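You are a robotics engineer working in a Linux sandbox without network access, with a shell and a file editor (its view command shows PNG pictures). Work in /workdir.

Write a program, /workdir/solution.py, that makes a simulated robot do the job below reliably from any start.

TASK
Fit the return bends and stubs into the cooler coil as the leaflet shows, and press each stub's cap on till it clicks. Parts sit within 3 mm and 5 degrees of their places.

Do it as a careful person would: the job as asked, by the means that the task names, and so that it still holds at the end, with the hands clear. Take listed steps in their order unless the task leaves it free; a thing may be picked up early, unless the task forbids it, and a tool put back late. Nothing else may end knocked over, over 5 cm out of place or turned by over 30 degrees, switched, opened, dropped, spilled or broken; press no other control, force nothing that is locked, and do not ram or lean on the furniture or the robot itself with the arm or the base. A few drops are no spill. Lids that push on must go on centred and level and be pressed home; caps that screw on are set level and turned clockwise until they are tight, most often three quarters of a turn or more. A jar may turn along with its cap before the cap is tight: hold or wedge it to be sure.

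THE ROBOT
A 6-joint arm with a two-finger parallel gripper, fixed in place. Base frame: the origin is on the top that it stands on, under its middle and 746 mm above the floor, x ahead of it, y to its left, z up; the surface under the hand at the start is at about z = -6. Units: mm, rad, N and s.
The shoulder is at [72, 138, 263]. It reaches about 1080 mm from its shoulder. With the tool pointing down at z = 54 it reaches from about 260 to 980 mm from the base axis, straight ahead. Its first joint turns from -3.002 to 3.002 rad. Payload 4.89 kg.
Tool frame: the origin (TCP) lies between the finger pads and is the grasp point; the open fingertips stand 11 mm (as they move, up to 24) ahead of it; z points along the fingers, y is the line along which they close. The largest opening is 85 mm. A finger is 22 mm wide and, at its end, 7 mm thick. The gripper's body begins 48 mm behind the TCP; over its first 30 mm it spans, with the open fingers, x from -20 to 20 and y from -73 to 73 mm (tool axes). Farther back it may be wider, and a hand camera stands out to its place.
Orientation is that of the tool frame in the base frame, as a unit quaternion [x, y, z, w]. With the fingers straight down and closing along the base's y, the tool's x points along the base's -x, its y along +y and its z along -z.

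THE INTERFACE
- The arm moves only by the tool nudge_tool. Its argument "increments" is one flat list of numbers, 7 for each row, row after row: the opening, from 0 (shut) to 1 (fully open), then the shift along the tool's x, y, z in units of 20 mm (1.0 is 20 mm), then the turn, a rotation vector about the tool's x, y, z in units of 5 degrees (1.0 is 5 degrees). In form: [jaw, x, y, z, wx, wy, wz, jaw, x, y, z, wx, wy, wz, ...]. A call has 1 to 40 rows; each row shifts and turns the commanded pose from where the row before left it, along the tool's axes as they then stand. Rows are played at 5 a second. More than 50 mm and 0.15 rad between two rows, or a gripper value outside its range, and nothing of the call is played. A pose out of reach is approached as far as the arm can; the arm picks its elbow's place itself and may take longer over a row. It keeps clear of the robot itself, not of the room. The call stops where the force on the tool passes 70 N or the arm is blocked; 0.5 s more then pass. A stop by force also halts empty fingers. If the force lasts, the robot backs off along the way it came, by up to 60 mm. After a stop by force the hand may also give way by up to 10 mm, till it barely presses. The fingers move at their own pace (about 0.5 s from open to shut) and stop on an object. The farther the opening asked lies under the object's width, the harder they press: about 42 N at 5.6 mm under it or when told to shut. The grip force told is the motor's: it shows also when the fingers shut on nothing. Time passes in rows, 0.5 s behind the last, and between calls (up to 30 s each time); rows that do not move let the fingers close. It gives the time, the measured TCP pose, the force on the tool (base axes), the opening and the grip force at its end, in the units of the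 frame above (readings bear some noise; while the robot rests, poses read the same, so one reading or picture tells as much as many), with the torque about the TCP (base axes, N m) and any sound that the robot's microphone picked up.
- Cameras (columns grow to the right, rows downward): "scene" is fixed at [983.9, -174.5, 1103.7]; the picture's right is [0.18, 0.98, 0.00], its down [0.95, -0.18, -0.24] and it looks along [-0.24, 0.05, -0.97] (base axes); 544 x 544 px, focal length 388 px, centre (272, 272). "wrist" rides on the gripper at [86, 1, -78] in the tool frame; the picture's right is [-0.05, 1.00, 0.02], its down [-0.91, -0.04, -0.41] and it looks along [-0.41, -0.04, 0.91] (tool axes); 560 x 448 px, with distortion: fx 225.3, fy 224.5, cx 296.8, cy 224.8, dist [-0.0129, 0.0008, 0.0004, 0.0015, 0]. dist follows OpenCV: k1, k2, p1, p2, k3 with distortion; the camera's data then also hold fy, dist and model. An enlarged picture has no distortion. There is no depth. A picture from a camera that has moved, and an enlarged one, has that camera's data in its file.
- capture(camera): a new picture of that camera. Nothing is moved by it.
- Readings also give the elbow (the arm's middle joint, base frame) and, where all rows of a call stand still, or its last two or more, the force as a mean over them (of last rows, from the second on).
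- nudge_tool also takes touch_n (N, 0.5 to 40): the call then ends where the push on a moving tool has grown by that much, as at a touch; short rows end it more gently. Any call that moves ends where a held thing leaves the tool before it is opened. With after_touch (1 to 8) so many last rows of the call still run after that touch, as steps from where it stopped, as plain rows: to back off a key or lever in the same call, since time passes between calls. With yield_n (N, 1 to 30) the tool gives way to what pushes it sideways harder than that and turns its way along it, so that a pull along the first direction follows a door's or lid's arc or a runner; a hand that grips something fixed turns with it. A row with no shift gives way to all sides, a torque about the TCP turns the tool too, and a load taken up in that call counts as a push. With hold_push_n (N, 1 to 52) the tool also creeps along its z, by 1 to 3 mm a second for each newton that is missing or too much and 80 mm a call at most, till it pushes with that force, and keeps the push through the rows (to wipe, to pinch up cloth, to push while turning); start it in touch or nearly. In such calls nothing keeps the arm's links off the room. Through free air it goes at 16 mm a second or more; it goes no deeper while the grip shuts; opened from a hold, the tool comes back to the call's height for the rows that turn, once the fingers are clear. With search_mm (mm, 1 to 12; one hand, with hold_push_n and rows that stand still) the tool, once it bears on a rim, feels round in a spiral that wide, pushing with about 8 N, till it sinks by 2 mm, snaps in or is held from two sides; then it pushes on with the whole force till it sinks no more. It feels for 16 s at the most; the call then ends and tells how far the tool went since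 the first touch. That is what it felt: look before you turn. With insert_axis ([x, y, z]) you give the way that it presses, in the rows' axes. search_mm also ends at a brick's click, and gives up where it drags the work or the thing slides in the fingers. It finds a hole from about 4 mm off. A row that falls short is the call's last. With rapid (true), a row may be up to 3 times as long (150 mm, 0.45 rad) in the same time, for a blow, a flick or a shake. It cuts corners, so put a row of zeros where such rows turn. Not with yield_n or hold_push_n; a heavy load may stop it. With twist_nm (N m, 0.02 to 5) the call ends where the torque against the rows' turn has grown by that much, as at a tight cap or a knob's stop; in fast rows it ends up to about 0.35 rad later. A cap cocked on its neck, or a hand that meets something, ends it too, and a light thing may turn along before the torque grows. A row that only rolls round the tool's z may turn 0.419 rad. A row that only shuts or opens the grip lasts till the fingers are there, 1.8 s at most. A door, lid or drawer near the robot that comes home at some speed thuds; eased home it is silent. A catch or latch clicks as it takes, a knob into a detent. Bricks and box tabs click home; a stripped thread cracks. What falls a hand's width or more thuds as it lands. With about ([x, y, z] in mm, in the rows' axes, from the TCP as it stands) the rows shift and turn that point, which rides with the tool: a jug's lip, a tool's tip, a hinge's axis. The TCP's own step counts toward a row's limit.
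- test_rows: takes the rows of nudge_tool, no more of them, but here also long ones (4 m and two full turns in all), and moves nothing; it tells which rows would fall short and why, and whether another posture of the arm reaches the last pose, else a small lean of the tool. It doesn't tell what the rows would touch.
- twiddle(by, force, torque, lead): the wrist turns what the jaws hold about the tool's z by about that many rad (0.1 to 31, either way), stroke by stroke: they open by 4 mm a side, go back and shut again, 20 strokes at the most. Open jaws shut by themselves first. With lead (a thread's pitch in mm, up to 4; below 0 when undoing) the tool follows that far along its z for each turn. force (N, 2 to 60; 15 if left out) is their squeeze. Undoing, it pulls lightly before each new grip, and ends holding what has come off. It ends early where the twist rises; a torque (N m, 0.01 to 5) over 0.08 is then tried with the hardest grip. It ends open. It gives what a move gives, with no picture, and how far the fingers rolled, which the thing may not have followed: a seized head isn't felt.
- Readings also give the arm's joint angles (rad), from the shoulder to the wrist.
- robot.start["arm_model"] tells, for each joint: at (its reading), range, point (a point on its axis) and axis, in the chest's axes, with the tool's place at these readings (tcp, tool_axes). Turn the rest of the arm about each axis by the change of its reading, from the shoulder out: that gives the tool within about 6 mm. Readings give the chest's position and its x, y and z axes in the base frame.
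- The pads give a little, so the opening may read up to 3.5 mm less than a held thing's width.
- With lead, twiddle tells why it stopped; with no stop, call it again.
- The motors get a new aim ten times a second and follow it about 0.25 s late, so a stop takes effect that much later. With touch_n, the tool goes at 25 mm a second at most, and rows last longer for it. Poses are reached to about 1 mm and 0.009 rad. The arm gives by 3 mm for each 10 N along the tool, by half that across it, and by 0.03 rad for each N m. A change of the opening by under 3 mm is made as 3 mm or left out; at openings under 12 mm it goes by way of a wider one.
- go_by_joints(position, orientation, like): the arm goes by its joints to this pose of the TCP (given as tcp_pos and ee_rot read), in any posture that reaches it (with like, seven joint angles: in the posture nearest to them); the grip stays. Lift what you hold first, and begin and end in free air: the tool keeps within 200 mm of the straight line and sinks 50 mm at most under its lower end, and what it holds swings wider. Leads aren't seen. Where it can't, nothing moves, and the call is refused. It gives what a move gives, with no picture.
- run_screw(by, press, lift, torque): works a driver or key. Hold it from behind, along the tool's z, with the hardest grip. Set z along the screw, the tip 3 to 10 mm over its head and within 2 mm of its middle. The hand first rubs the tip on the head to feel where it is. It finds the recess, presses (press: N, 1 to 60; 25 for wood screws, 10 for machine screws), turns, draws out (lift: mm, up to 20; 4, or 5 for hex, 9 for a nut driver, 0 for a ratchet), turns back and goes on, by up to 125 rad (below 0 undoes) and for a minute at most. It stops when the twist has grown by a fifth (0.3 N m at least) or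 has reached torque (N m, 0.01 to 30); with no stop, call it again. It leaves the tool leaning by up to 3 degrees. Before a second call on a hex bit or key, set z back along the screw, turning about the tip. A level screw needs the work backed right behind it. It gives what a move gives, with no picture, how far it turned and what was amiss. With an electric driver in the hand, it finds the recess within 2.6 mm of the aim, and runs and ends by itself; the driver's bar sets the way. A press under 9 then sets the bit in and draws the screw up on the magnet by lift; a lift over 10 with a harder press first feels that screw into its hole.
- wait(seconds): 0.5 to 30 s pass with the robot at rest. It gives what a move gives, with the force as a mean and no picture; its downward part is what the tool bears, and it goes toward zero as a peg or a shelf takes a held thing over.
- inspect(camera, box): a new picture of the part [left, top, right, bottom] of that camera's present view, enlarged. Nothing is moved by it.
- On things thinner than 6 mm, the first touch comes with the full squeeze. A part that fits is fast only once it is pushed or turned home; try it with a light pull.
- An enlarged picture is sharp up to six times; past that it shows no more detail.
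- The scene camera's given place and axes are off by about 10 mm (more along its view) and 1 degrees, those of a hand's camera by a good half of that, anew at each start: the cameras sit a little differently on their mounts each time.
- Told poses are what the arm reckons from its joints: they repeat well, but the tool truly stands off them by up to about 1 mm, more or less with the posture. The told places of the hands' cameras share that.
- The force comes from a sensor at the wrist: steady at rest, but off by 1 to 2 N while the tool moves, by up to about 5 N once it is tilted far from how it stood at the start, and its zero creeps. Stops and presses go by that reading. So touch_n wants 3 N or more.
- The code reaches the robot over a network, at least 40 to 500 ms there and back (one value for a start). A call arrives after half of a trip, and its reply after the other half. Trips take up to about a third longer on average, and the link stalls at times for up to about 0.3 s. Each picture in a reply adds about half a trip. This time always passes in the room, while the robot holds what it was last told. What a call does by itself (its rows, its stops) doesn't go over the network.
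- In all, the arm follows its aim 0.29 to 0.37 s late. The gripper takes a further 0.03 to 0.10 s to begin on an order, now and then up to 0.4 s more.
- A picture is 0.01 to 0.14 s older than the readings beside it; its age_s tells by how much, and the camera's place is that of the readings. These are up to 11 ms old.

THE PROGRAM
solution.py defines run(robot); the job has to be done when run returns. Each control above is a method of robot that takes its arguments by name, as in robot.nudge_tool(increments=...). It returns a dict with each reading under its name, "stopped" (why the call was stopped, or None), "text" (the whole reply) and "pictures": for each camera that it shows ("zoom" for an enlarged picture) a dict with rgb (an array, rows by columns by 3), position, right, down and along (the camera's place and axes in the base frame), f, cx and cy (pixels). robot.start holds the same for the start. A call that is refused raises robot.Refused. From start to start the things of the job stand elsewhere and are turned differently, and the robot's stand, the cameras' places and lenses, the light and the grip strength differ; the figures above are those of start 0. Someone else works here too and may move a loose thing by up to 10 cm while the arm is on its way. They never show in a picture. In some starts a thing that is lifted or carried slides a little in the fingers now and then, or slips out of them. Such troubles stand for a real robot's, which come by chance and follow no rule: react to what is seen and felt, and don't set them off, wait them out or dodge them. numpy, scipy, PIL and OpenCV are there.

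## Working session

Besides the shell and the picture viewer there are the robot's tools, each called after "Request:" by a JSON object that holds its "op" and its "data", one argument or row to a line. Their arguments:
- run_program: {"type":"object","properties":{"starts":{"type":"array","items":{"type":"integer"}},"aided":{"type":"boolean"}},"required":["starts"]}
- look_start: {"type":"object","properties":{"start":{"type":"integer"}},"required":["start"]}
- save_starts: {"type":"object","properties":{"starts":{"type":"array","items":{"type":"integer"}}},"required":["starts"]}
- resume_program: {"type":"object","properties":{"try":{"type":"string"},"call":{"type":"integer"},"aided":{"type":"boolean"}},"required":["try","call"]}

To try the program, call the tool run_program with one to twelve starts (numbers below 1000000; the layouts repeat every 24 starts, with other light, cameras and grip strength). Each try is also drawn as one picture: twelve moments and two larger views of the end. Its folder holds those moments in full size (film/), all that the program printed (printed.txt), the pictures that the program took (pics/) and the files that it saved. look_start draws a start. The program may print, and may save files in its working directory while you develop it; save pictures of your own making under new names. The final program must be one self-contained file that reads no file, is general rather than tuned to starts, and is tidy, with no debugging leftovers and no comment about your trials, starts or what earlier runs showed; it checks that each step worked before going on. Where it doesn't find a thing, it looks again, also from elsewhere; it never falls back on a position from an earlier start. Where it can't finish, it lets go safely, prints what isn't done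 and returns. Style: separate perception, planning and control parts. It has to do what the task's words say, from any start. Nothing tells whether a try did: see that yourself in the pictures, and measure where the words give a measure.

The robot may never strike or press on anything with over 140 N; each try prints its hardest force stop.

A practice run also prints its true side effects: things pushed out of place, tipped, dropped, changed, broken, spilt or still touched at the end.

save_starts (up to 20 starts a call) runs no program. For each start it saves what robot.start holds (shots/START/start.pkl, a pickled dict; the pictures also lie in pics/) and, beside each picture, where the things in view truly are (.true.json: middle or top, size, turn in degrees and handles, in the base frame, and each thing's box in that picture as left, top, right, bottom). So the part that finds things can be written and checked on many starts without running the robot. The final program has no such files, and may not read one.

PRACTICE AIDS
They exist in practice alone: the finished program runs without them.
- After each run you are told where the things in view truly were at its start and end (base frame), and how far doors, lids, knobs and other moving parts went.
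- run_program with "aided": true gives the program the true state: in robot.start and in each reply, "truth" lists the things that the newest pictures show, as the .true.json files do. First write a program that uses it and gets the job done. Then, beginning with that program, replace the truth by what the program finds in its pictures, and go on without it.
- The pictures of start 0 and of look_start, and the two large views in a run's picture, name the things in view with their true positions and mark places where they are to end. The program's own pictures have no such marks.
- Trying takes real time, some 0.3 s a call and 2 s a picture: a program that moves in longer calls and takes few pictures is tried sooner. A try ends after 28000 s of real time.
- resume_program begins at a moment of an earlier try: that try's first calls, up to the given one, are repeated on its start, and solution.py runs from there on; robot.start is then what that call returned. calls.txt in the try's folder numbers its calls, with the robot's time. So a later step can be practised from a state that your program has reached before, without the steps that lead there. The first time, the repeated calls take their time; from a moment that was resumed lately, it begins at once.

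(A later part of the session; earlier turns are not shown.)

Request:
{"op": "run_program", "data": {
  "starts": [13],
  "aided": true
}}

```text
start 13: the program ran to its end; ended at 4 s after 8 calls; force stops 0; side effects: none; picture: runs/003_start13/film.png
truly, at the start (base frame, mm): long return bend middle [887.0, 249.0, 21.0], turned 179.0 degrees; short return bend middle [689.0, -402.0, 21.0], turned -105.0 degrees; short return bend middle [312.0, -381.0, 21.0], turned -35.0 degrees; short return bend middle [567.0, -236.0, 24.0], turned -1.0 degrees; long return bend middle [702.0, 63.0, 21.0], turned -54.0 degrees; short return bend middle [465.0, -516.0, 21.0], turned -31.0 degrees; short return bend middle [521.0, -569.0, 21.0], turned -92.0 degrees; short return bend middle [477.0, -189.0, 21.0], turned 26.0 degrees; long return bend middle [1067.0, -6.0, 21.0], turned -128.0 degrees; short copper stub middle [683.0, 11.0, 24.0], turned 165.0 degrees; long copper stub middle [982.0, 96.0, 43.0], turned 82.0 degrees; red stub cap middle [528.0, -127.0, 3.0], turned -135.0 degrees; blue stub cap middle [776.0, 118.0, 3.0], turned -170.0 degrees; coil leaflet middle [488.0, 105.0, 138.0], turned 50.0 degrees; die set leaflet middle [163.0, 415.0, 138.0], turned -135.0 degrees
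truly, at the end (base frame, mm): long return bend middle [887.0, 249.0, 21.0], turned 179.0 degrees; short return bend middle [689.0, -402.0, 21.0], turned -105.0 degrees; short return bend middle [312.0, -381.0, 21.0], turned -35.0 degrees; short return bend middle [567.0, -236.0, 24.0], turned -1.0 degrees; long return bend middle [702.0, 63.0, 21.0], turned -54.0 degrees; short return bend middle [465.0, -516.0, 21.0], turned -31.0 degrees; short return bend middle [521.0, -569.0, 21.0], turned -92.0 degrees; short return bend middle [477.0, -189.0, 21.0], turned 26.0 degrees; long return bend middle [1067.0, -6.0, 21.0], turned -128.0 degrees; short copper stub middle [683.0, 11.0, 24.0], turned 165.0 degrees; long copper stub middle [982.0, 96.0, 43.0], turned 82.0 degrees; red stub cap middle [528.0, -127.0, 3.0], turned -135.0 degrees; blue stub cap middle [776.0, 118.0, 3.0], turned -170.0 degrees; coil leaflet middle [488.0, 105.0, 138.0], turned 50.0 degrees; die set leaflet middle [163.0, 415.0, 138.0], turned -135.0 degrees
ot_top_z': [-5.0, 48.0]}, {'name': 'short return bend', 'centre': [521.0, -569.0, 21.0], 'size': [63.0, 15.0, 53.0], 'yaw': -92.0, 'tilt': 0, 'foot_top_z': [-5.0, 48.0]}, {'name': 'short return bend', 'centre': [477.0, -189.0, 21.0], 'size': [63.0, 15.0, 53.0], 'yaw': 26.0, 'tilt': 0, 'foot_top_z': [-5.0, 48.0]}, {'name': 'long return bend', 'centre': [1067.0, -6.0, 21.0], 'size': [83.0, 15.0, 53.0], 'yaw': -128.0, 'tilt': 0, 'foot_top_z': [-5.0, 47.0]}, {'name': 'short copper stub', 'centre': [683.0, 11.0, 24.0], 'size': [15.0, 15.0, 57.0], 'yaw': 165.0, 'tilt': 0, 'foot_top_z': [-5.0, 52.0]}, {'name': 'long copper stub', 'centre': [982.0, 96.0, 43.0], 'size': [15.0, 15.0, 86.0], 'yaw': 82.0, 'tilt': 0, 'foot_top_z': [0.0, 86.0]}, {'name':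 'red stub cap', 'centre': [528.0, -127.0, 3.0], 'size': [21.0, 21.0, 15.0], 'yaw': -135.0, 'tilt': 0, 'foot_top_z': [-5.0, 10.0]}, {'name': 'blue stub cap', 'centre': [776.0, 118.0, 3.0], 'size': [21.0, 21.0, 15.0], 'yaw': -170.0, 'tilt': 0, 'foot_top_z': [-5.0, 10.0]}, {'name': 'coil leaflet', 'centre': [488.0, 105.0, 138.0], 'size': [454.0, 208.0, 287.0], 'yaw': 50.0, 'tilt': 0, 'foot_top_z': [-5.0, 282.0]}, {'name': 'die set leaflet', 'centre': [163.0, 415.0, 138.0], 'size': [454.0, 208.0, 287.0], 'yaw': -135.0, 'tilt': 0, 'foot_top_z': [-5.0, 282.0]}]
2.96 times; it has an f, cx and cy of its own
{'position': array([ 901.7, -375. , 1184.8]), 'right': array([0.7291, 0.6844, 0.    ]), 'down': array([ 0.6513, -0.6937, -0.3076]), 'along': array([-0.2105,  0.2243, -0.9515]), 'f': 1348.0, 'cx': 242.4, 'cy': 591.3, 'age_s': 0.119, 'rgb': (544, 544, 3)}
0.97 times; it has an f, cx and cy of its own
{'position': array([369.4, 294.3, 431. ]), 'right': array([-0.0623,  0.9976, -0.0298]), 'down': array([0.8885, 0.069 , 0.4536]), 'along': array([ 0.4545,  0.0018, -0.8907]), 'f': 200.3, 'cx': 281.5, 'cy': 220.9, 'age_s': 0.049, 'rgb': (445, 560, 3)}
2.21 times; it has an f, cx and cy of its own
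{'position': array([369.4, 294.3, 431. ]), 'right': array([-0.0623,  0.9976, -0.0298]), 'down': array([0.8885, 0.069 , 0.4536]), 'along': array([ 0.4545,  0.0018, -0.8907]), 'f': 455.6, 'cx': 238.1, 'cy': 273.6, 'age_s': 0.03, 'rgb': (445, 560, 3)}
1.85 times; it has an f, cx and cy of its own
{'position': array([369.4, 294.3, 431. ]), 'right': array([-0.0623,  0.9976, -0.0297]), 'down': array([0.8885, 0.069 , 0.4536]), 'along': array([ 0.4545,  0.0018, -0.8907]), 'f': 379.8, 'cx': 339.2, 'cy': 358.5, 'age_s': 0.034, 'rgb': (445, 560, 3)}
```

```bash
cd /workdir; ls -R runs/003_start13 | head -60; tail -n +2 runs/003_start13/printed.txt; cat runs/003_start13/calls.txt
```

```text
runs/003_start13:
calls.txt
film
film.png
pics
printed.txt
solution.py

runs/003_start13/film:
00_0s.png
01_0s.png
02_0s.png
03_0s.png
04_0s.png
05_0s.png
06_4s.png
07_4s.png
08_4s.png
09_4s.png
10_4s.png
11_4s.png

runs/003_start13/pics:
000_scene.json
000_scene.png
000_wrist.json
000_wrist.png
001_zoom.json
001_zoom.png
002_zoom.json
002_zoom.png
003_zoom.json
003_zoom.png
004_zoom.json
004_zoom.png
005_zoom.json
005_zoom.png
006_zoom.json
006_zoom.png
007_zoom.json
007_zoom.png
008_zoom.json
008_zoom.png
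2.96 times; it has an f, cx and cy of its own
{'position': array([ 901.7, -375. , 1184.8]), 'right': array([0.7291, 0.6844, 0.    ]), 'down': array([ 0.6513, -0.6937, -0.3076]), 'along': array([-0.2105,  0.2243, -0.9515]), 'f': 1348.0, 'cx': 242.4, 'cy': 591.3, 'age_s': 0.119, 'rgb': (544, 544, 3)}
0.97 times; it has an f, cx and cy of its own
{'position': array([369.4, 294.3, 431. ]), 'right': array([-0.0623,  0.9976, -0.0298]), 'down': array([0.8885, 0.069 , 0.4536]), 'along': array([ 0.4545,  0.0018, -0.8907]), 'f': 200.3, 'cx': 281.5, 'cy': 220.9, 'age_s': 0.049, 'rgb': (445, 560, 3)}
2.21 times; it has an f, cx and cy of its own
{'position': array([369.4, 294.3, 431. ]), 'right': array([-0.0623,  0.9976, -0.0298]), 'down': array([0.8885, 0.069 , 0.4536]), 'along': array([ 0.4545,  0.0018, -0.8907]), 'f': 455.6, 'cx': 238.1, 'cy': 273.6, 'age_s': 0.03, 'rgb': (445, 560, 3)}
1.85 times; it has an f, cx and cy of its own
{'position': array([369.4, 294.3, 431. ]), 'right': array([-0.0623,  0.9976, -0.0297]), 'down': array([0.8885, 0.069 , 0.4536]), 'along': array([ 0.4545,  0.0018, -0.8907]), 'f': 379.8, 'cx': 339.2, 'cy': 358.5, 'age_s': 0.034, 'rgb': (445, 560, 3)}
1 0.2 s inspect
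2 0.7 s inspect
3 1.2 s inspect
4 1.6 s inspect
5 2.0 s inspect
6 2.6 s inspect
7 3.1 s inspect
8 3.5 s inspect
```

View /workdir/runs/003_start13/film.png

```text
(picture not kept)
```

```bash
cd /workdir; cat > mont.py <<'E'
import sys, cv2, numpy as np, glob, os
out=sys.argv[1]; cols=int(sys.argv[2]); w=int(sys.argv[3])
fs=sys.argv[4:]
ims=[]
for f in fs:
    im=cv2.imread(f); h=int(im.shape[0]*w/im.shape[1]); im=cv2.resize(im,(w,h),interpolation=cv2.INTER_AREA if w<im.shape[1] else cv2.INTER_CUBIC)
    cv2.putText(im,os.path.basename(f)[:-4],(3,14),0,0.5,(0,255,255),1)
    ims.append(im)
H=max(i.shape[0] for i in ims)
ims=[np.vstack([i,np.zeros((H-i.shape[0],w,3),np.uint8)]) for i in ims]
while len(ims)%cols: ims.append(np.zeros((H,w,3),np.uint8))
cv2.imwrite(out,np.vstack([np.hstack(ims[i:i+cols]) for i in range(0,len(ims),cols)]))
E
python3 mont.py v/a.png 2 800 runs/003_start13/pics/00{2,4,3,5}_zoom.png
```

```text
(no output)
```

View /workdir/v/a.png

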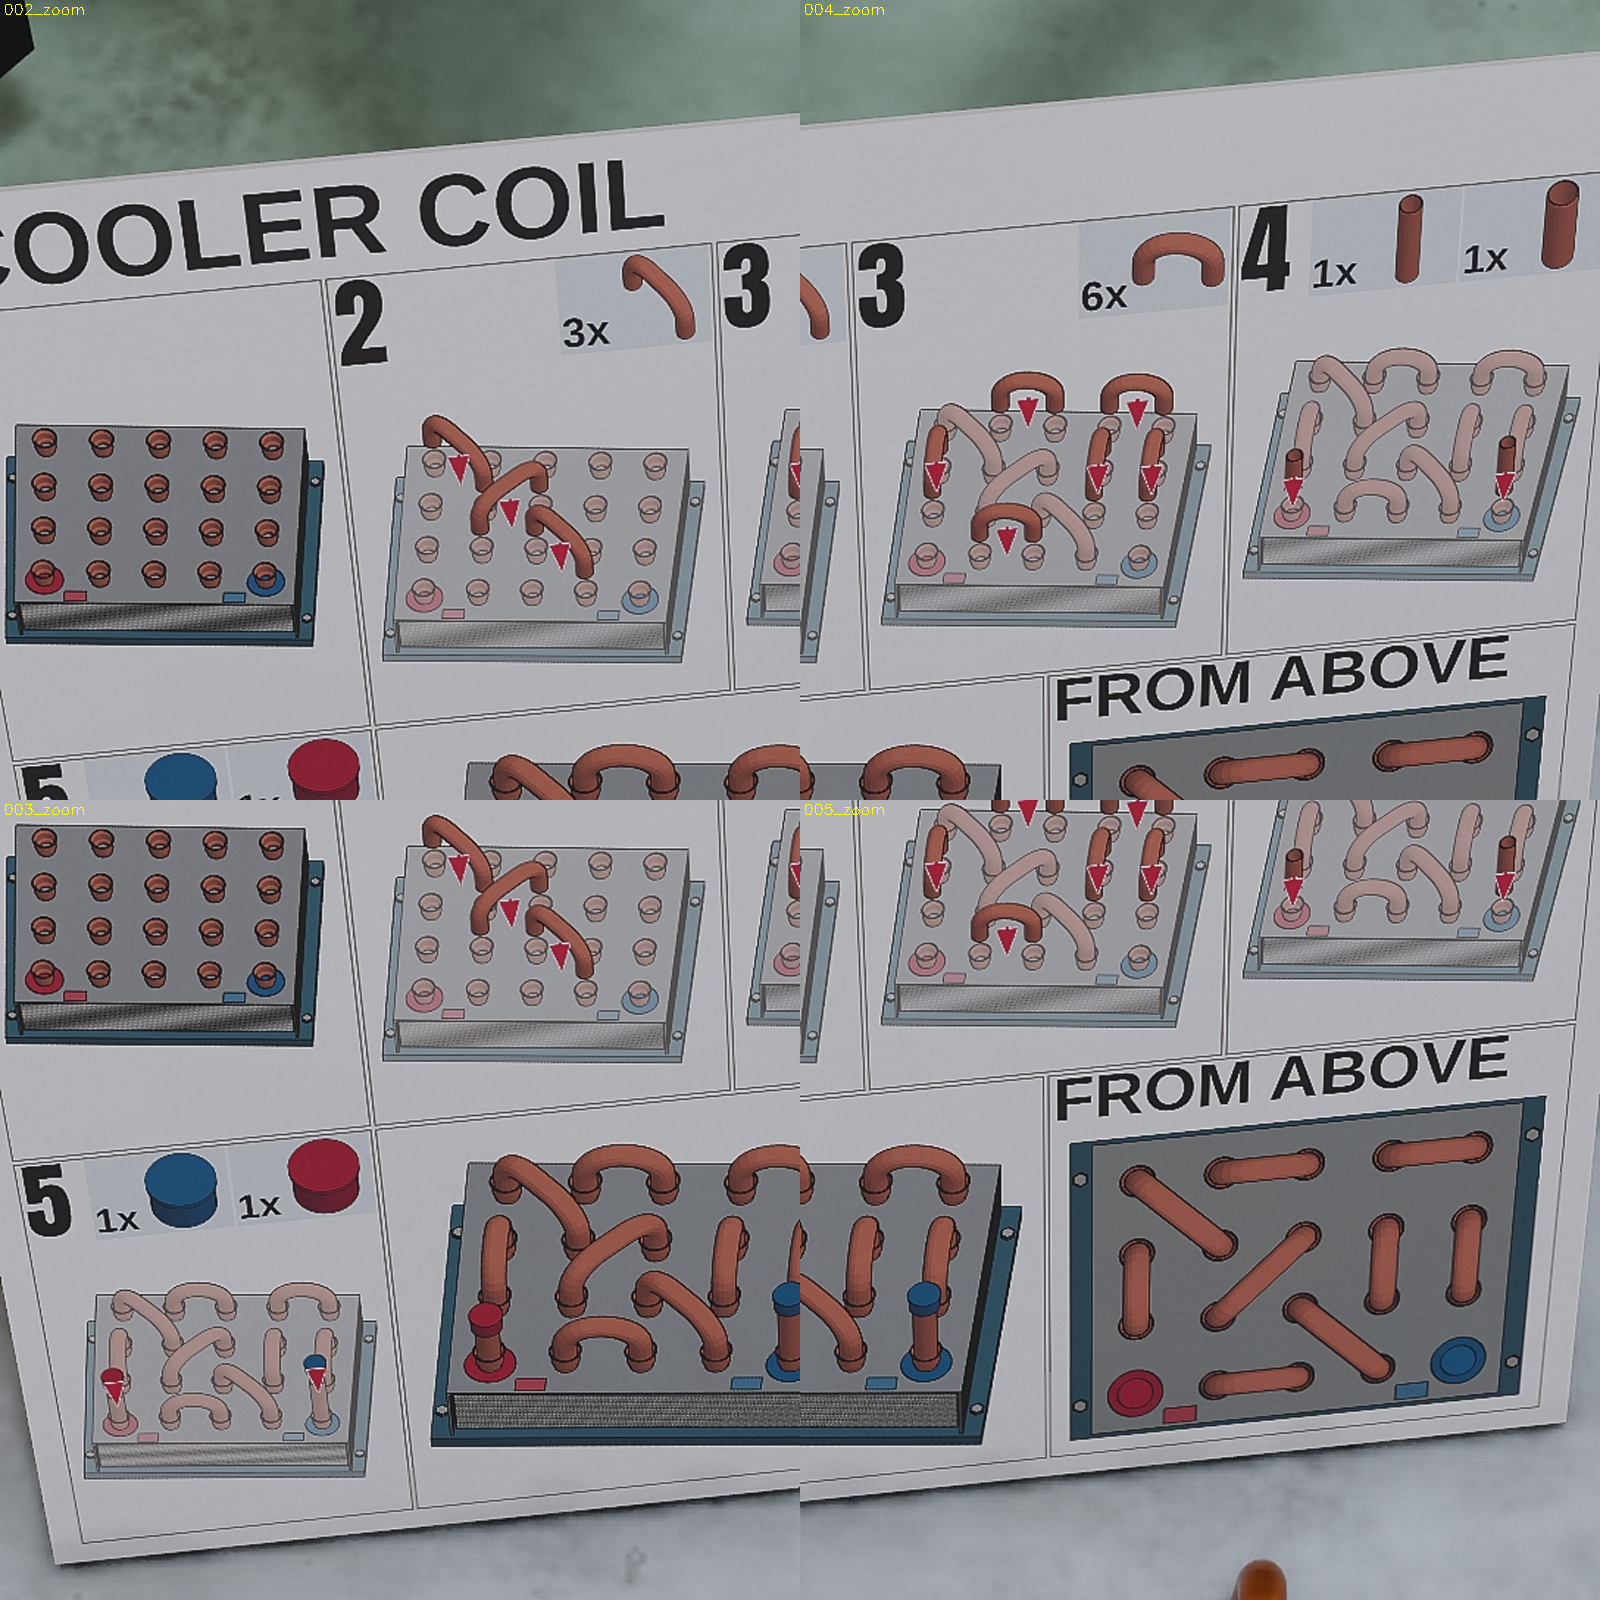

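Request:
{"op": "save_starts", "data": {
  "starts": [24,25,26,27,28,29,30,31,39,46,48,49,63,72,1000,1001,5007,99999,123456,777777]
}}

```text
shots/24: start.pkl, pics/000_scene.true.json, pics/000_wrist.true.json
shots/25: start.pkl, pics/000_scene.true.json, pics/000_wrist.true.json
shots/26: start.pkl, pics/000_scene.true.json, pics/000_wrist.true.json
shots/27: start.pkl, pics/000_scene.true.json, pics/000_wrist.true.json
shots/28: start.pkl, pics/000_scene.true.json, pics/000_wrist.true.json
shots/29: start.pkl, pics/000_scene.true.json, pics/000_wrist.true.json
shots/30: start.pkl, pics/000_scene.true.json, pics/000_wrist.true.json
shots/31: start.pkl, pics/000_scene.true.json, pics/000_wrist.true.json
shots/39: start.pkl, pics/000_scene.true.json, pics/000_wrist.true.json
shots/46: start.pkl, pics/000_scene.true.json, pics/000_wrist.true.json
shots/48: start.pkl, pics/000_scene.true.json, pics/000_wrist.true.json
shots/49: start.pkl, pics/000_scene.true.json, pics/000_wrist.true.json
shots/63: start.pkl, pics/000_scene.true.json, pics/000_wrist.true.json
shots/72: start.pkl, pics/000_scene.true.json, pics/000_wrist.true.json
shots/1000: start.pkl, pics/000_scene.true.json, pics/000_wrist.true.json
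shots/1001: start.pkl, pics/000_scene.true.json, pics/000_wrist.true.json
shots/5007: start.pkl, pics/000_scene.true.json, pics/000_wrist.true.json
shots/99999: start.pkl, pics/000_scene.true.json, pics/000_wrist.true.json
shots/123456: start.pkl, pics/000_scene.true.json, pics/000_wrist.true.json
shots/777777: start.pkl, pics/000_scene.true.json, pics/000_wrist.true.json
```

```bash
cd /workdir; python3 -c "
import json, numpy as np, pickle
for s in [0,24,48,72,123456,1,25,49,15,39,63,5007,99999,22,46,16,1000]:
    T={}
    for c in ('scene','wrist'):
        for t in json.load(open(f'shots/{s}/pics/000_{c}.true.json'))['things']:
            T[(t['name'],tuple(t['centre']))]=t
    d=pickle.load(open(f'shots/{s}/start.pkl','rb'))
    print('==',s,s%24,len(T),d['tcp_pos'],d['chest position'],d['pictures']['scene']['position'],d['pictures']['scene']['f'],d['pictures']['wrist']['f'])
    print(' '.join(''.join(w[0] for w in k[0].split())+str([int(x) for x in k[1]]+[int(t['yaw']),int(t['size'][0])]+([t['tilt']] if t['tilt'] else [])).replace(' ','') for k,t in sorted(T.items())))
"
```

```text
== 0 0 14 [513.4, 96.3, 360.3] [-0.1, -0.0, 262.9] [ 983.9 -174.5 1103.7] 388.1 225.3
bsc[587,150,2,162,22] cl[431,279,130,46,431] lcs[915,216,45,-154,16] lrb[353,-49,22,-95,89] lrb[769,356,22,146,89] lrb[835,-25,22,-122,89] rsc[678,291,2,164,22] scs[965,69,24,-166,16] srb[299,-38,22,-105,67] srb[396,-382,22,-4,67] srb[489,82,22,-120,67] srb[510,-322,22,49,67] srb[633,-207,22,20,67] srb[899,357,22,95,67]
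== 24 0 14 [432.7, -257.4, 293.9] [0.0, 0.1, 263.2] [ 849.6 -249.3 1125.3] 459.2 222.4
br[443,-212,3,40,205] bsc[587,150,2,162,22] lcs[915,216,45,-154,16] lrb[353,-49,22,-95,89] lrb[769,356,22,146,89] lrb[835,-25,22,-122,89] rsc[678,291,2,164,22] scs[965,70,24,-165,16] srb[299,-38,22,-105,67] srb[396,-382,22,-4,67] srb[489,82,22,-120,67] srb[510,-322,22,49,67] srb[633,-207,22,20,67] srb[899,357,22,95,67]
== 48 0 14 [554.5, -262.8, 310.5] [-0.1, 0.0, 262.8] [ 814.5 -188.3 1141.1] 431.6 207.5
br[443,-212,3,40,205] bsc[587,150,2,162,22] lcs[915,216,45,-154,16] lrb[353,-49,22,-95,89] lrb[769,356,22,146,89] lrb[835,-25,22,-122,89] rsc[678,291,2,164,22] scs[965,70,24,-165,16] srb[299,-38,22,-105,67] srb[396,-382,22,-4,67] srb[489,82,22,-120,67] srb[510,-322,22,49,67] srb[633,-207,22,20,67] srb[899,357,22,95,67]
== 72 0 14 [475.1, 379.8, 364.0] [-0.0, -0.1, 263.0] [1236.6  310.5  921.9] 461.2 224.4
bsc[587,150,2,162,22] cl[431,279,130,46,431] lcs[915,216,45,-154,16] lrb[353,-49,22,-95,89] lrb[769,356,22,146,89] lrb[835,-25,22,-122,89] rsc[678,291,2,164,22] scs[965,69,24,-166,16] srb[299,-38,22,-105,67] srb[396,-382,22,-4,67] srb[489,82,22,-120,67] srb[510,-322,22,49,67] srb[633,-207,22,20,67] srb[899,357,22,95,67]
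== 123456 0 14 [494.6, -396.7, 322.8] [-0.2, -0.1, 263.0] [ 842.3 -147.9 1141.5] 396.5 238.5
br[443,-212,3,40,205] bsc[587,150,2,162,22] lcs[915,216,45,-154,16] lrb[353,-49,22,-95,89] lrb[769,356,22,146,89] lrb[835,-25,22,-122,89] rsc[678,291,2,164,22] scs[965,70,24,-165,16] srb[299,-38,22,-105,67] srb[396,-382,22,-4,67] srb[489,82,22,-120,67] srb[510,-322,22,49,67] srb[633,-207,22,20,67] srb[899,357,22,95,67]
== 1 1 14 [325.3, -346.8, 311.0] [0.0, -0.0, 263.2] [1371.2  121.9  863.5] 530.7 233.6
br[501,-458,9,42,214] bsc[644,-119,8,-50,22] lcs[983,-3,51,-155,16] lrb[865,-274,28,27,88] lrb[914,-132,33,-3,88] lrb[918,103,28,-89,88] rsc[777,-103,8,88,22] scs[1070,-39,31,103,16] srb[263,-349,28,-16,67] srb[325,-535,28,100,67] srb[350,-197,28,166,67] srb[459,-209,28,-159,67] srb[511,-582,33,-138,67] srb[602,-537,28,55,67]
== 25 1 14 [559.2, 20.5, 292.7] [-0.1, 0.1, 263.1] [ 908.7 -493.2 1174.3] 404.0 199.3
bsc[644,-119,8,-50,22] cl[523,88,125,55,394] lcs[983,-3,51,-155,16] lrb[865,-274,28,27,88] lrb[914,-132,33,-3,88] lrb[918,103,28,-89,88] rsc[777,-103,8,88,22] scs[1070,-39,31,103,16] srb[263,-349,28,-16,67] srb[325,-535,28,100,67] srb[350,-197,28,166,67] srb[459,-209,28,-159,67] srb[511,-582,33,-138,67] srb[602,-537,28,55,67]
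== 49 1 13 [327.3, -361.1, 352.2] [0.0, 0.1, 262.9] [1735.5  -34.6 1067.9] 747.3 205.2
br[501,-458,9,42,214] lcs[983,-3,51,-155,16] lrb[865,-274,28,27,88] lrb[914,-132,33,-3,88] lrb[918,103,28,-89,88] rsc[777,-103,8,88,22] scs[1070,-39,31,103,16] srb[263,-349,28,-16,67] srb[325,-535,28,100,67] srb[350,-197,28,166,67] srb[459,-209,28,-159,67] srb[511,-582,33,-138,67] srb[602,-537,28,55,67]
== 15 15 14 [413.8, 324.5, 372.0] [-0.1, -0.1, 262.9] [1133.6 -296.8 1426.6] 669.1 202.7
bsc[808,73,-1,-23,20] dsl[174,345,125,-162,424] lcs[945,1,38,170,15] lrb[800,202,17,-135,80] lrb[1077,-60,17,-155,80] lrb[1108,28,17,-40,80] rsc[571,-130,-1,-177,20] scs[926,162,19,-28,15] srb[295,-439,17,-9,61] srb[360,-284,17,43,61] srb[466,-249,17,-42,61] srb[522,-381,22,-135,61] srb[528,-187,17,67,61] srb[780,-324,17,-15,61]
== 39 15 14 [450.3, -171.0, 357.5] [-0.0, 0.0, 263.0] [1087.3 -231.2 1091.8] 512.1 173.2
bsc[808,73,-1,-23,20] cl[435,-15,125,48,424] lcs[945,1,38,170,15] lrb[800,202,17,-135,80] lrb[1077,-59,17,-155,80] lrb[1108,29,17,-40,80] rsc[571,-130,-1,-177,20] scs[926,163,19,-28,15] srb[295,-439,17,-9,61] srb[360,-283,17,43,61] srb[466,-249,17,-42,61] srb[522,-381,22,-135,61] srb[528,-187,17,67,61] srb[780,-324,17,-15,61]
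== 63 15 15 [447.6, -208.9, 294.9] [-0.1, 0.0, 262.9] [ 878.3 -390.8 1136.9] 477.1 221.2
br[517,-436,0,41,190] bsc[808,73,-1,-23,20] cl[435,-15,125,48,424] lcs[945,1,38,170,15] lrb[800,202,17,-135,80] lrb[1077,-60,17,-155,80] lrb[1108,28,17,-40,80] rsc[571,-130,-1,-177,20] scs[926,162,19,-28,15] srb[295,-439,17,-9,61] srb[360,-284,17,43,61] srb[466,-249,17,-42,61] srb[522,-381,22,-135,61] srb[528,-187,17,67,61] srb[780,-324,17,-15,61]
== 5007 15 15 [430.3, 323.5, 341.6] [-0.0, -0.2, 263.1] [ 836.8 -431.6 1116.9] 424.3 206.8
bsc[808,73,-1,-23,20] cl[435,-15,125,48,424] dsl[174,345,125,-162,424] lcs[945,1,38,170,15] lrb[800,202,17,-135,80] lrb[1077,-60,17,-155,80] lrb[1108,28,17,-40,80] rsc[571,-130,-1,-177,20] scs[926,162,19,-28,15] srb[295,-439,17,-9,61] srb[360,-284,17,43,61] srb[466,-249,17,-42,61] srb[522,-381,22,-135,61] srb[528,-187,17,67,61] srb[780,-324,17,-15,61]
== 99999 15 15 [378.1, 287.7, 308.7] [0.0, -0.1, 263.1] [ 488.9 -758.5  953.7] 507.2 210.9
bsc[808,73,-1,-23,20] cl[435,-15,125,48,424] dsl[174,345,125,-162,424] lcs[945,1,38,170,15] lrb[800,202,17,-135,80] lrb[1077,-60,17,-155,80] lrb[1108,28,17,-40,80] rsc[571,-130,-1,-177,20] scs[926,162,19,-28,15] srb[295,-439,17,-9,61] srb[360,-284,17,43,61] srb[466,-249,17,-42,61] srb[522,-381,22,-135,61] srb[528,-187,17,67,61] srb[780,-324,17,-15,61]
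== 22 22 14 [590.2, 104.3, 365.6] [0.1, -0.1, 262.8] [ 667.  -768.6 1388. ] 701.6 216.9
bsc[690,-47,4,-167,22] cl[502,-3,123,41,402] lcs[990,-120,47,-27,17] lrb[762,132,24,44,90] lrb[771,-5,24,-108,90] lrb[1100,-32,24,31,90] rsc[503,-274,4,69,22] scs[877,-43,27,-89,17] srb[324,-377,24,62,68] srb[402,-589,24,-96,68] srb[480,-531,29,-27,68] srb[511,-332,24,-34,68] srb[598,-447,27,69,68,5] srb[659,-136,24,60,68]
== 46 22 15 [771.8, 80.5, 328.4] [-0.2, -0.1, 263.1] [ 912.5 -380.7 1119.4] 517.0 221.7
br[928,-148,4,24,186] bsc[690,-47,4,-167,22] cl[502,-2,123,41,402] lcs[990,-120,47,-27,17] lrb[762,132,24,44,90] lrb[771,-5,24,-108,90] lrb[1100,-32,24,31,90] rsc[503,-274,4,69,22] scs[877,-43,27,-89,17] srb[324,-377,24,62,68] srb[402,-589,24,-96,68] srb[480,-531,29,-27,68] srb[511,-331,24,-34,68] srb[598,-447,27,69,68,5] srb[659,-136,24,60,68]
== 16 16 14 [442.9, 311.6, 299.8] [-0.0, 0.1, 263.1] [1033.7 -203.3 1451.1] 684.9 213.2
bsc[734,245,4,166,21] cl[421,279,135,37,439] lcs[918,155,45,-8,16] lrb[467,19,23,-78,85] lrb[793,225,23,44,85] lrb[1026,187,23,-25,85] rsc[592,209,4,112,21] scs[803,-40,26,43,16] srb[194,-127,23,-131,64] srb[306,-53,23,-53,64] srb[362,17,23,-155,64] srb[366,-204,28,-17,64] srb[370,-369,23,36,64] srb[631,-208,23,-138,64]
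== 1000 16 14 [404.0, -231.1, 280.4] [-0.0, -0.1, 262.9] [1235.   173.4  944.6] 550.9 188.0
br[440,-218,5,36,214] bsc[734,245,4,166,21] lcs[918,155,45,-8,16] lrb[467,19,23,-78,85] lrb[793,225,23,44,85] lrb[1026,187,23,-25,85] rsc[592,209,4,112,21] scs[803,-40,26,43,16] srb[194,-127,23,-131,64] srb[306,-53,23,-53,64] srb[362,17,23,-155,64] srb[366,-204,28,-17,64] srb[370,-369,23,36,64] srb[631,-208,23,-138,64]
```

```bash
cd /workdir; mkdir -p dev; cat > dev/base.py <<'E'
import numpy as np, cv2, pickle, time
from scipy.spatial.transform import Rotation as Rot
def down(yaw):
    c,s=np.cos(yaw),np.sin(yaw)
    return np.array([[-c,-s,0],[-s,c,0],[0,0,-1.]])
class Hand:
    def __init__(s,robot):
        s.robot=robot; s.jaw=robot.start['opening']/85; s.jaw=min(1,s.jaw); s.take(robot.start); s.shots=[]
    def take(s,o):
        s.o=o; s.p=np.array(o['tcp_pos'],float); s.R=Rot.from_quat(o['ee_rot']).as_matrix(); return o
    def go(s,p,R=None,jaw=None,step=45,rest=0,**kw):
        R=s.R if R is None else R
        if jaw is not None: s.jaw=jaw/85
        p=np.array(p,float)
        w=Rot.from_matrix(s.R.T@R).as_rotvec()
        n=int(max(1,np.ceil(np.linalg.norm(p-s.p)/step),np.ceil(np.linalg.norm(w)/0.14)))
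        rows=[]
        for i in range(n):
            Ri=s.R@Rot.from_rotvec(w*i/n).as_matrix()
            rows+=[s.jaw,*(Ri.T@(p-s.p)/n/20),*(np.degrees(w)/n/5)]
        rows+=[s.jaw,0,0,0,0,0,0]*rest
        o=s.take(s.robot.nudge_tool(increments=[float(x) for x in rows],**kw))
        print('go',p.round(1),'err',(s.p-p).round(1),np.degrees(Rot.from_matrix(R.T@s.R).as_rotvec()).round(2),'F',o['contact_force'],o['wrist_torque'],'open',o['opening'],o['gripper_force'],o['stopped'],'t',o['time'])
        return o
    def pic(s,cam='wrist',box=None):
        o=s.robot.capture(camera=cam) if box is None else s.robot.inspect(camera=cam,box=[int(b) for b in box])
        pc=list(o['pictures'].values())[0]
        s.shots.append(dict(pic=pc,p=s.p,R=s.R,cam=cam,truth=o.get('truth'),q=s.o['joint angles']))
        s.last=o
        return pc
    def save(s): pickle.dump(s.shots,open('shots.pkl','wb'))
def proj(p,X):
    d=np.array(X)-p['position']; return np.array([p['cx']+p['f']*(d@p['right'])/(d@p['along']),p['cy']+p['f']*(d@p['down'])/(d@p['along'])]), p['f']/(d@p['along'])
def back(p,uv,z):
    d=p['along']+p['right']*(uv[0]-p['cx'])/p['f']+p['down']*(uv[1]-p['cy'])/p['f']
    return p['position']+d*(z-p['position'][2])/d[2]
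def wristcam(h):
    st=h.robot.start; p=st['pictures']['wrist']; R0=Rot.from_quat(st['ee_rot']).as_matrix(); M=h.R@R0.T
    q=dict(p); q['position']=h.p+M@(p['position']-st['tcp_pos'])
    for k in('right','down','along'): q[k]=M@p[k]
    return q
def zoom(h,X,r,cam='wrist'):
    p=wristcam(h) if cam=='wrist' else h.robot.start['pictures']['scene']
    c,s=proj(p,X); H,W=p['rgb'].shape[:2]; ry=r*s; rx=ry*W/H
    return h.pic(cam,[max(0,c[0]-rx),max(0,c[1]-ry),min(W,c[0]+rx),min(H,c[1]+ry)])
def lookpose(X,dist,yaw,lean):
    R=down(yaw)@Rot.from_rotvec([0,lean,0]).as_matrix()
    a=np.array([-0.3,0,0.954])
    return np.array(X)-R@(np.array([80,0,-77])+a*dist),R
E
cat dev/base.py > solution.py; cat >> solution.py <<'E'
def run(robot):
    h=Hand(robot); sc=robot.start['pictures']['scene']
    C=back(sc,(281,297),75); print(C)
    o=h.go([560,100,380]); print(o['text'],o.keys(),o['pictures'].keys())
    zoom(h,C,160,'scene'); print(h.last['text'],h.last.keys())
    zoom(h,C,80,'scene')
    h.go([C[0],C[1],380])
    for yaw,lean,dist in((0,0.3,230),(0,-0.2,230),(1.5,0,230),(2.3,-0.5,230),(-1.2,0,230)):
        h.go(*lookpose(C,dist,yaw,lean),rest=2)
        print(h.o['joint angles'])
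        h.pic(); zoom(h,C,130); zoom(h,C,35)
    h.go([C[0],C[1],250],down(0))
    for X in ([887,249,21],[776,118,3],[982,96,43]):
        p,R=lookpose(X,200,0.3,-0.3)
        h.go([p[0],p[1],250],R); h.go(p,R,rest=2); zoom(h,X,55 if X[2]>10 else 20); h.go([p[0],p[1],250],R)
    h.save()
E
```

```text
(no output)
```

Request:
{"op": "run_program", "data": {
  "starts": [13],
  "aided": true
}}

```text
start 13: the program ran to its end; ended at 49 s after 37 calls; force stops 0; side effects: none; picture: runs/005_start13/film.png
truly, at the start (base frame, mm): long return bend middle [887.0, 249.0, 21.0], turned 179.0 degrees; short return bend middle [689.0, -402.0, 21.0], turned -105.0 degrees; short return bend middle [312.0, -381.0, 21.0], turned -35.0 degrees; short return bend middle [567.0, -236.0, 24.0], turned -1.0 degrees; long return bend middle [702.0, 63.0, 21.0], turned -54.0 degrees; short return bend middle [465.0, -516.0, 21.0], turned -31.0 degrees; short return bend middle [521.0, -569.0, 21.0], turned -92.0 degrees; short return bend middle [477.0, -189.0, 21.0], turned 26.0 degrees; long return bend middle [1067.0, -6.0, 21.0], turned -128.0 degrees; short copper stub middle [683.0, 11.0, 24.0], turned 165.0 degrees; long copper stub middle [982.0, 96.0, 43.0], turned 82.0 degrees; red stub cap middle [528.0, -127.0, 3.0], turned -135.0 degrees; blue stub cap middle [776.0, 118.0, 3.0], turned -170.0 degrees; coil leaflet middle [488.0, 105.0, 138.0], turned 50.0 degrees; die set leaflet middle [163.0, 415.0, 138.0], turned -135.0 degrees
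truly, at the end (base frame, mm): long return bend middle [887.0, 249.0, 21.0], turned 179.0 degrees; short return bend middle [689.0, -402.0, 21.0], turned -105.0 degrees; short return bend middle [312.0, -381.0, 21.0], turned -35.0 degrees; short return bend middle [567.0, -236.0, 24.0], turned -1.0 degrees; long return bend middle [702.0, 63.0, 21.0], turned -54.0 degrees; short return bend middle [465.0, -516.0, 21.0], turned -31.0 degrees; short return bend middle [521.0, -569.0, 21.0], turned -92.0 degrees; short return bend middle [477.0, -189.0, 21.0], turned 26.0 degrees; long return bend middle [1067.0, -6.0, 21.0], turned -128.0 degrees; short copper stub middle [683.0, 11.0, 24.0], turned 165.0 degrees; long copper stub middle [982.0, 96.0, 43.0], turned 82.0 degrees; red stub cap middle [528.0, -127.0, 3.0], turned -135.0 degrees; bend rack middle [943.0, 41.0, 4.0], turned 55.0 degrees
ct_keys([])
4.28 times; it has an f, cx and cy of its own dict_keys(['stopped', 'text', '4.28 times; it has an f, cx and cy of its own', 'truth', 'pictures'])
go [ 717.9 -146.1  380. ] err [-0.7  1.5  1.8] [0.11 0.   0.  ] F [0.3, -0.2, 0.2] [0.04, 0.02, 0.02] open 85.1 0.2 None t 6.0
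go [ 770.5 -146.1  207.8] err [-0.4 -1.2 -0.5] [ 0.23 -0.05  0.03] F [0.5, 0.3, 0.1] [-0.06, 0.09, 0.01] open 85.1 0.1 None t 9.1
[-0.354, 0.805, 0.0, 1.002, 1.525, 1.676, -0.34]
go [ 700.4 -146.1  216.8] err [ 0.3  0.1 -0.1] [-0.01  0.09 -0.11] F [-0.2, -0.3, -0.1] [0.03, -0.06, 0.04] open 85.1 0.0 None t 12.6
[-0.463, 0.412, 0.0, 1.744, 2.334, 1.482, -0.457]
go [ 718.7 -135.1  217.4] err [-0.3  0.5  0.1] [-0.01 -0.16  0.32] F [-0.7, -0.5, 0.1] [0.05, -0.1, 0.02] open 85.1 0.1 None t 17.4
[-0.403, 0.51, 0.0, 1.522, 2.032, 1.569, -1.897]
go [ 756.9 -189.8  205.3] err [ 0.2 -1.   0.3] [ 0.03 -0.07 -0.23] F [-0.8, 0.8, 0.7] [-0.14, -0.14, -0.02] open 85.1 0.1 None t 21.5
[-0.508, 0.911, 0.0, 0.813, 1.246, 1.414, -2.85]
go [ 721.9 -156.3  217.4] err [ 32.6 -29.3 -11.1] [ 35.84  -7.12 141.42] F [-0.4, 0.0, 0.5] [-0.04, -0.06, -0.04] open 85.1 0.1 None t 24.3
[-0.482, 0.906, 0.0, 0.815, 1.248, 1.471, -3.06]
go [ 717.9 -146.1  250. ] err [-0.3  0.2  0.4] [ 0.11 -0.23  0.  ] F [-0.1, 0.3, 0.0] [-0.02, -0.06, 0.0] open 85.1 0.1 None t 30.3
go [873.1 244.7 250. ] err [-0.7  1.9 -1.2] [ 0.18  0.25 -0.39] F [-0.6, 0.0, 0.1] [0.0, -0.1, 0.03] open 85.1 0.0 None t 33.2
go [873.1 244.7 135.6] err [ 0.3 -0.7  0.9] [-0.28 -0.07  0.14] F [-0.5, 0.1, 0.3] [-0.02, -0.1, 0.01] open 85.1 0.0 None t 35.2
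go [873.1 244.7 250. ] err [-0.5 -0.2 -0.7] [-0.28 -0.07  0.14] F [-0.1, 0.0, -0.2] [-0.01, -0.06, -0.01] open 85.1 0.0 None t 37.1
go [762.1 113.7 250. ] err [-0.3  0.2  0.7] [ 0.1  -0.48 -0.05] F [-0.3, 0.1, 0.3] [-0.05, -0.06, 0.0] open 85.1 0.1 None t 38.9
go [762.1 113.7 117.6] err [-0.7 -0.4 -0.1] [ 0.21  0.25 -0.17] F [-0.1, 0.1, 0.5] [-0.03, -0.03, 0.01] open 85.1 0.0 None t 40.8
go [762.1 113.7 250. ] err [ 1.2 -0.1  0.7] [-0.05  0.31  0.46] F [-0.3, 0.0, 0.1] [-0.01, -0.07, 0.01] open 85.1 0.2 None t 42.7
go [968.1  91.7 250. ] err [-1.3  0.5  0.2] [-0.01  0.21 -0.13] F [-0.4, -0.4, 0.7] [0.03, -0.04, 0.03] open 85.1 0.0 None t 44.6
go [968.1  91.7 157.6] err [ 1.5 -0.  -0. ] [ 0.02 -0.01 -0.14] F [-0.6, 0.1, 0.4] [-0.04, -0.11, 0.02] open 85.1 0.0 None t 46.5
go [968.1  91.7 250. ] err [-0.6 -0.8 -0.3] [ 0.02 -0.01 -0.14] F [-0.8, 0.0, -0.1] [0.0, -0.15, 0.04] open 85.1 0.1 None t 48.5
```

```bash
cd /workdir; head -22 runs/005_start13/printed.txt; ls runs/005_start13/pics/*.png | wc -l; F=(runs/005_start13/pics/*.png); python3 mont.py v/a.png 3 600 ${F[@]:2:11}; python3 mont.py v/b.png 3 600 ${F[@]:13:9}
```

```text
[ 717.88280017 -146.05232424   75.        ]
go [560. 100. 380.] err [ 0.3 -0.4  0.1] [-0.11 -0.   -0.  ] F [-0.2, 0.4, -0.1] [-0.08, -0.02, 0.0] open 85.1 0.0 None t 1.9
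time: 1.9
tcp_pos: [560.3, 99.6, 380.1]
ee_rot: [-0.001, 1.0, 0.001, 0.0]
contact_force: [-0.2, 0.4, -0.1]
wrist_torque: [-0.08, -0.02, 0.0]
opening: 85.1
gripper_force: 0.0
joint angles: [-0.07, 0.012, 0.0, 1.726, 1.738, 1.569, -0.072]
elbow: [66.1, 7.1, 688.0]
joints allow a turn about the tool's z of: [3.142, -2.967]
chest position: [0.1, 0.1, 263.1]
chest axes: [[1.0, -0.0001, 0.0], [0.0001, 1.0, 0.0], [0.0, 0.0, 1.0]] dict_keys(['stopped', 'text', 'time', 'tcp_pos', 'ee_rot', 'contact_force', 'wrist_torque', 'opening', 'gripper_force', 'joint angles', 'elbow', "joints allow a turn about the tool's z of", 'chest position', 'chest axes', 'truth', 'pictures']) dict_keys([])
4.28 times; it has an f, cx and cy of its own dict_keys(['stopped', 'text', '4.28 times; it has an f, cx and cy of its own', 'truth', 'pictures'])
go [ 717.9 -146.1  380. ] err [-0.7  1.5  1.8] [0.11 0.   0.  ] F [0.3, -0.2, 0.2] [0.04, 0.02, 0.02] open 85.1 0.2 None t 6.0
go [ 770.5 -146.1  207.8] err [-0.4 -1.2 -0.5] [ 0.23 -0.05  0.03] F [0.5, 0.3, 0.1] [-0.06, 0.09, 0.01] open 85.1 0.1 None t 9.1
[-0.354, 0.805, 0.0, 1.002, 1.525, 1.676, -0.34]
go [ 700.4 -146.1  216.8] err [ 0.3  0.1 -0.1] [-0.01  0.09 -0.11] F [-0.2, -0.3, -0.1] [0.03, -0.06, 0.04] open 85.1 0.0 None t 12.6
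[-0.463, 0.412, 0.0, 1.744, 2.334, 1.482, -0.457]
go [ 718.7 -135.1  217.4] err [-0.3  0.5  0.1] [-0.01 -0.16  0.32] F [-0.7, -0.5, 0.1] [0.05, -0.1, 0.02] open 85.1 0.1 None t 17.4
[-0.403, 0.51, 0.0, 1.522, 2.032, 1.569, -1.897]
22
```

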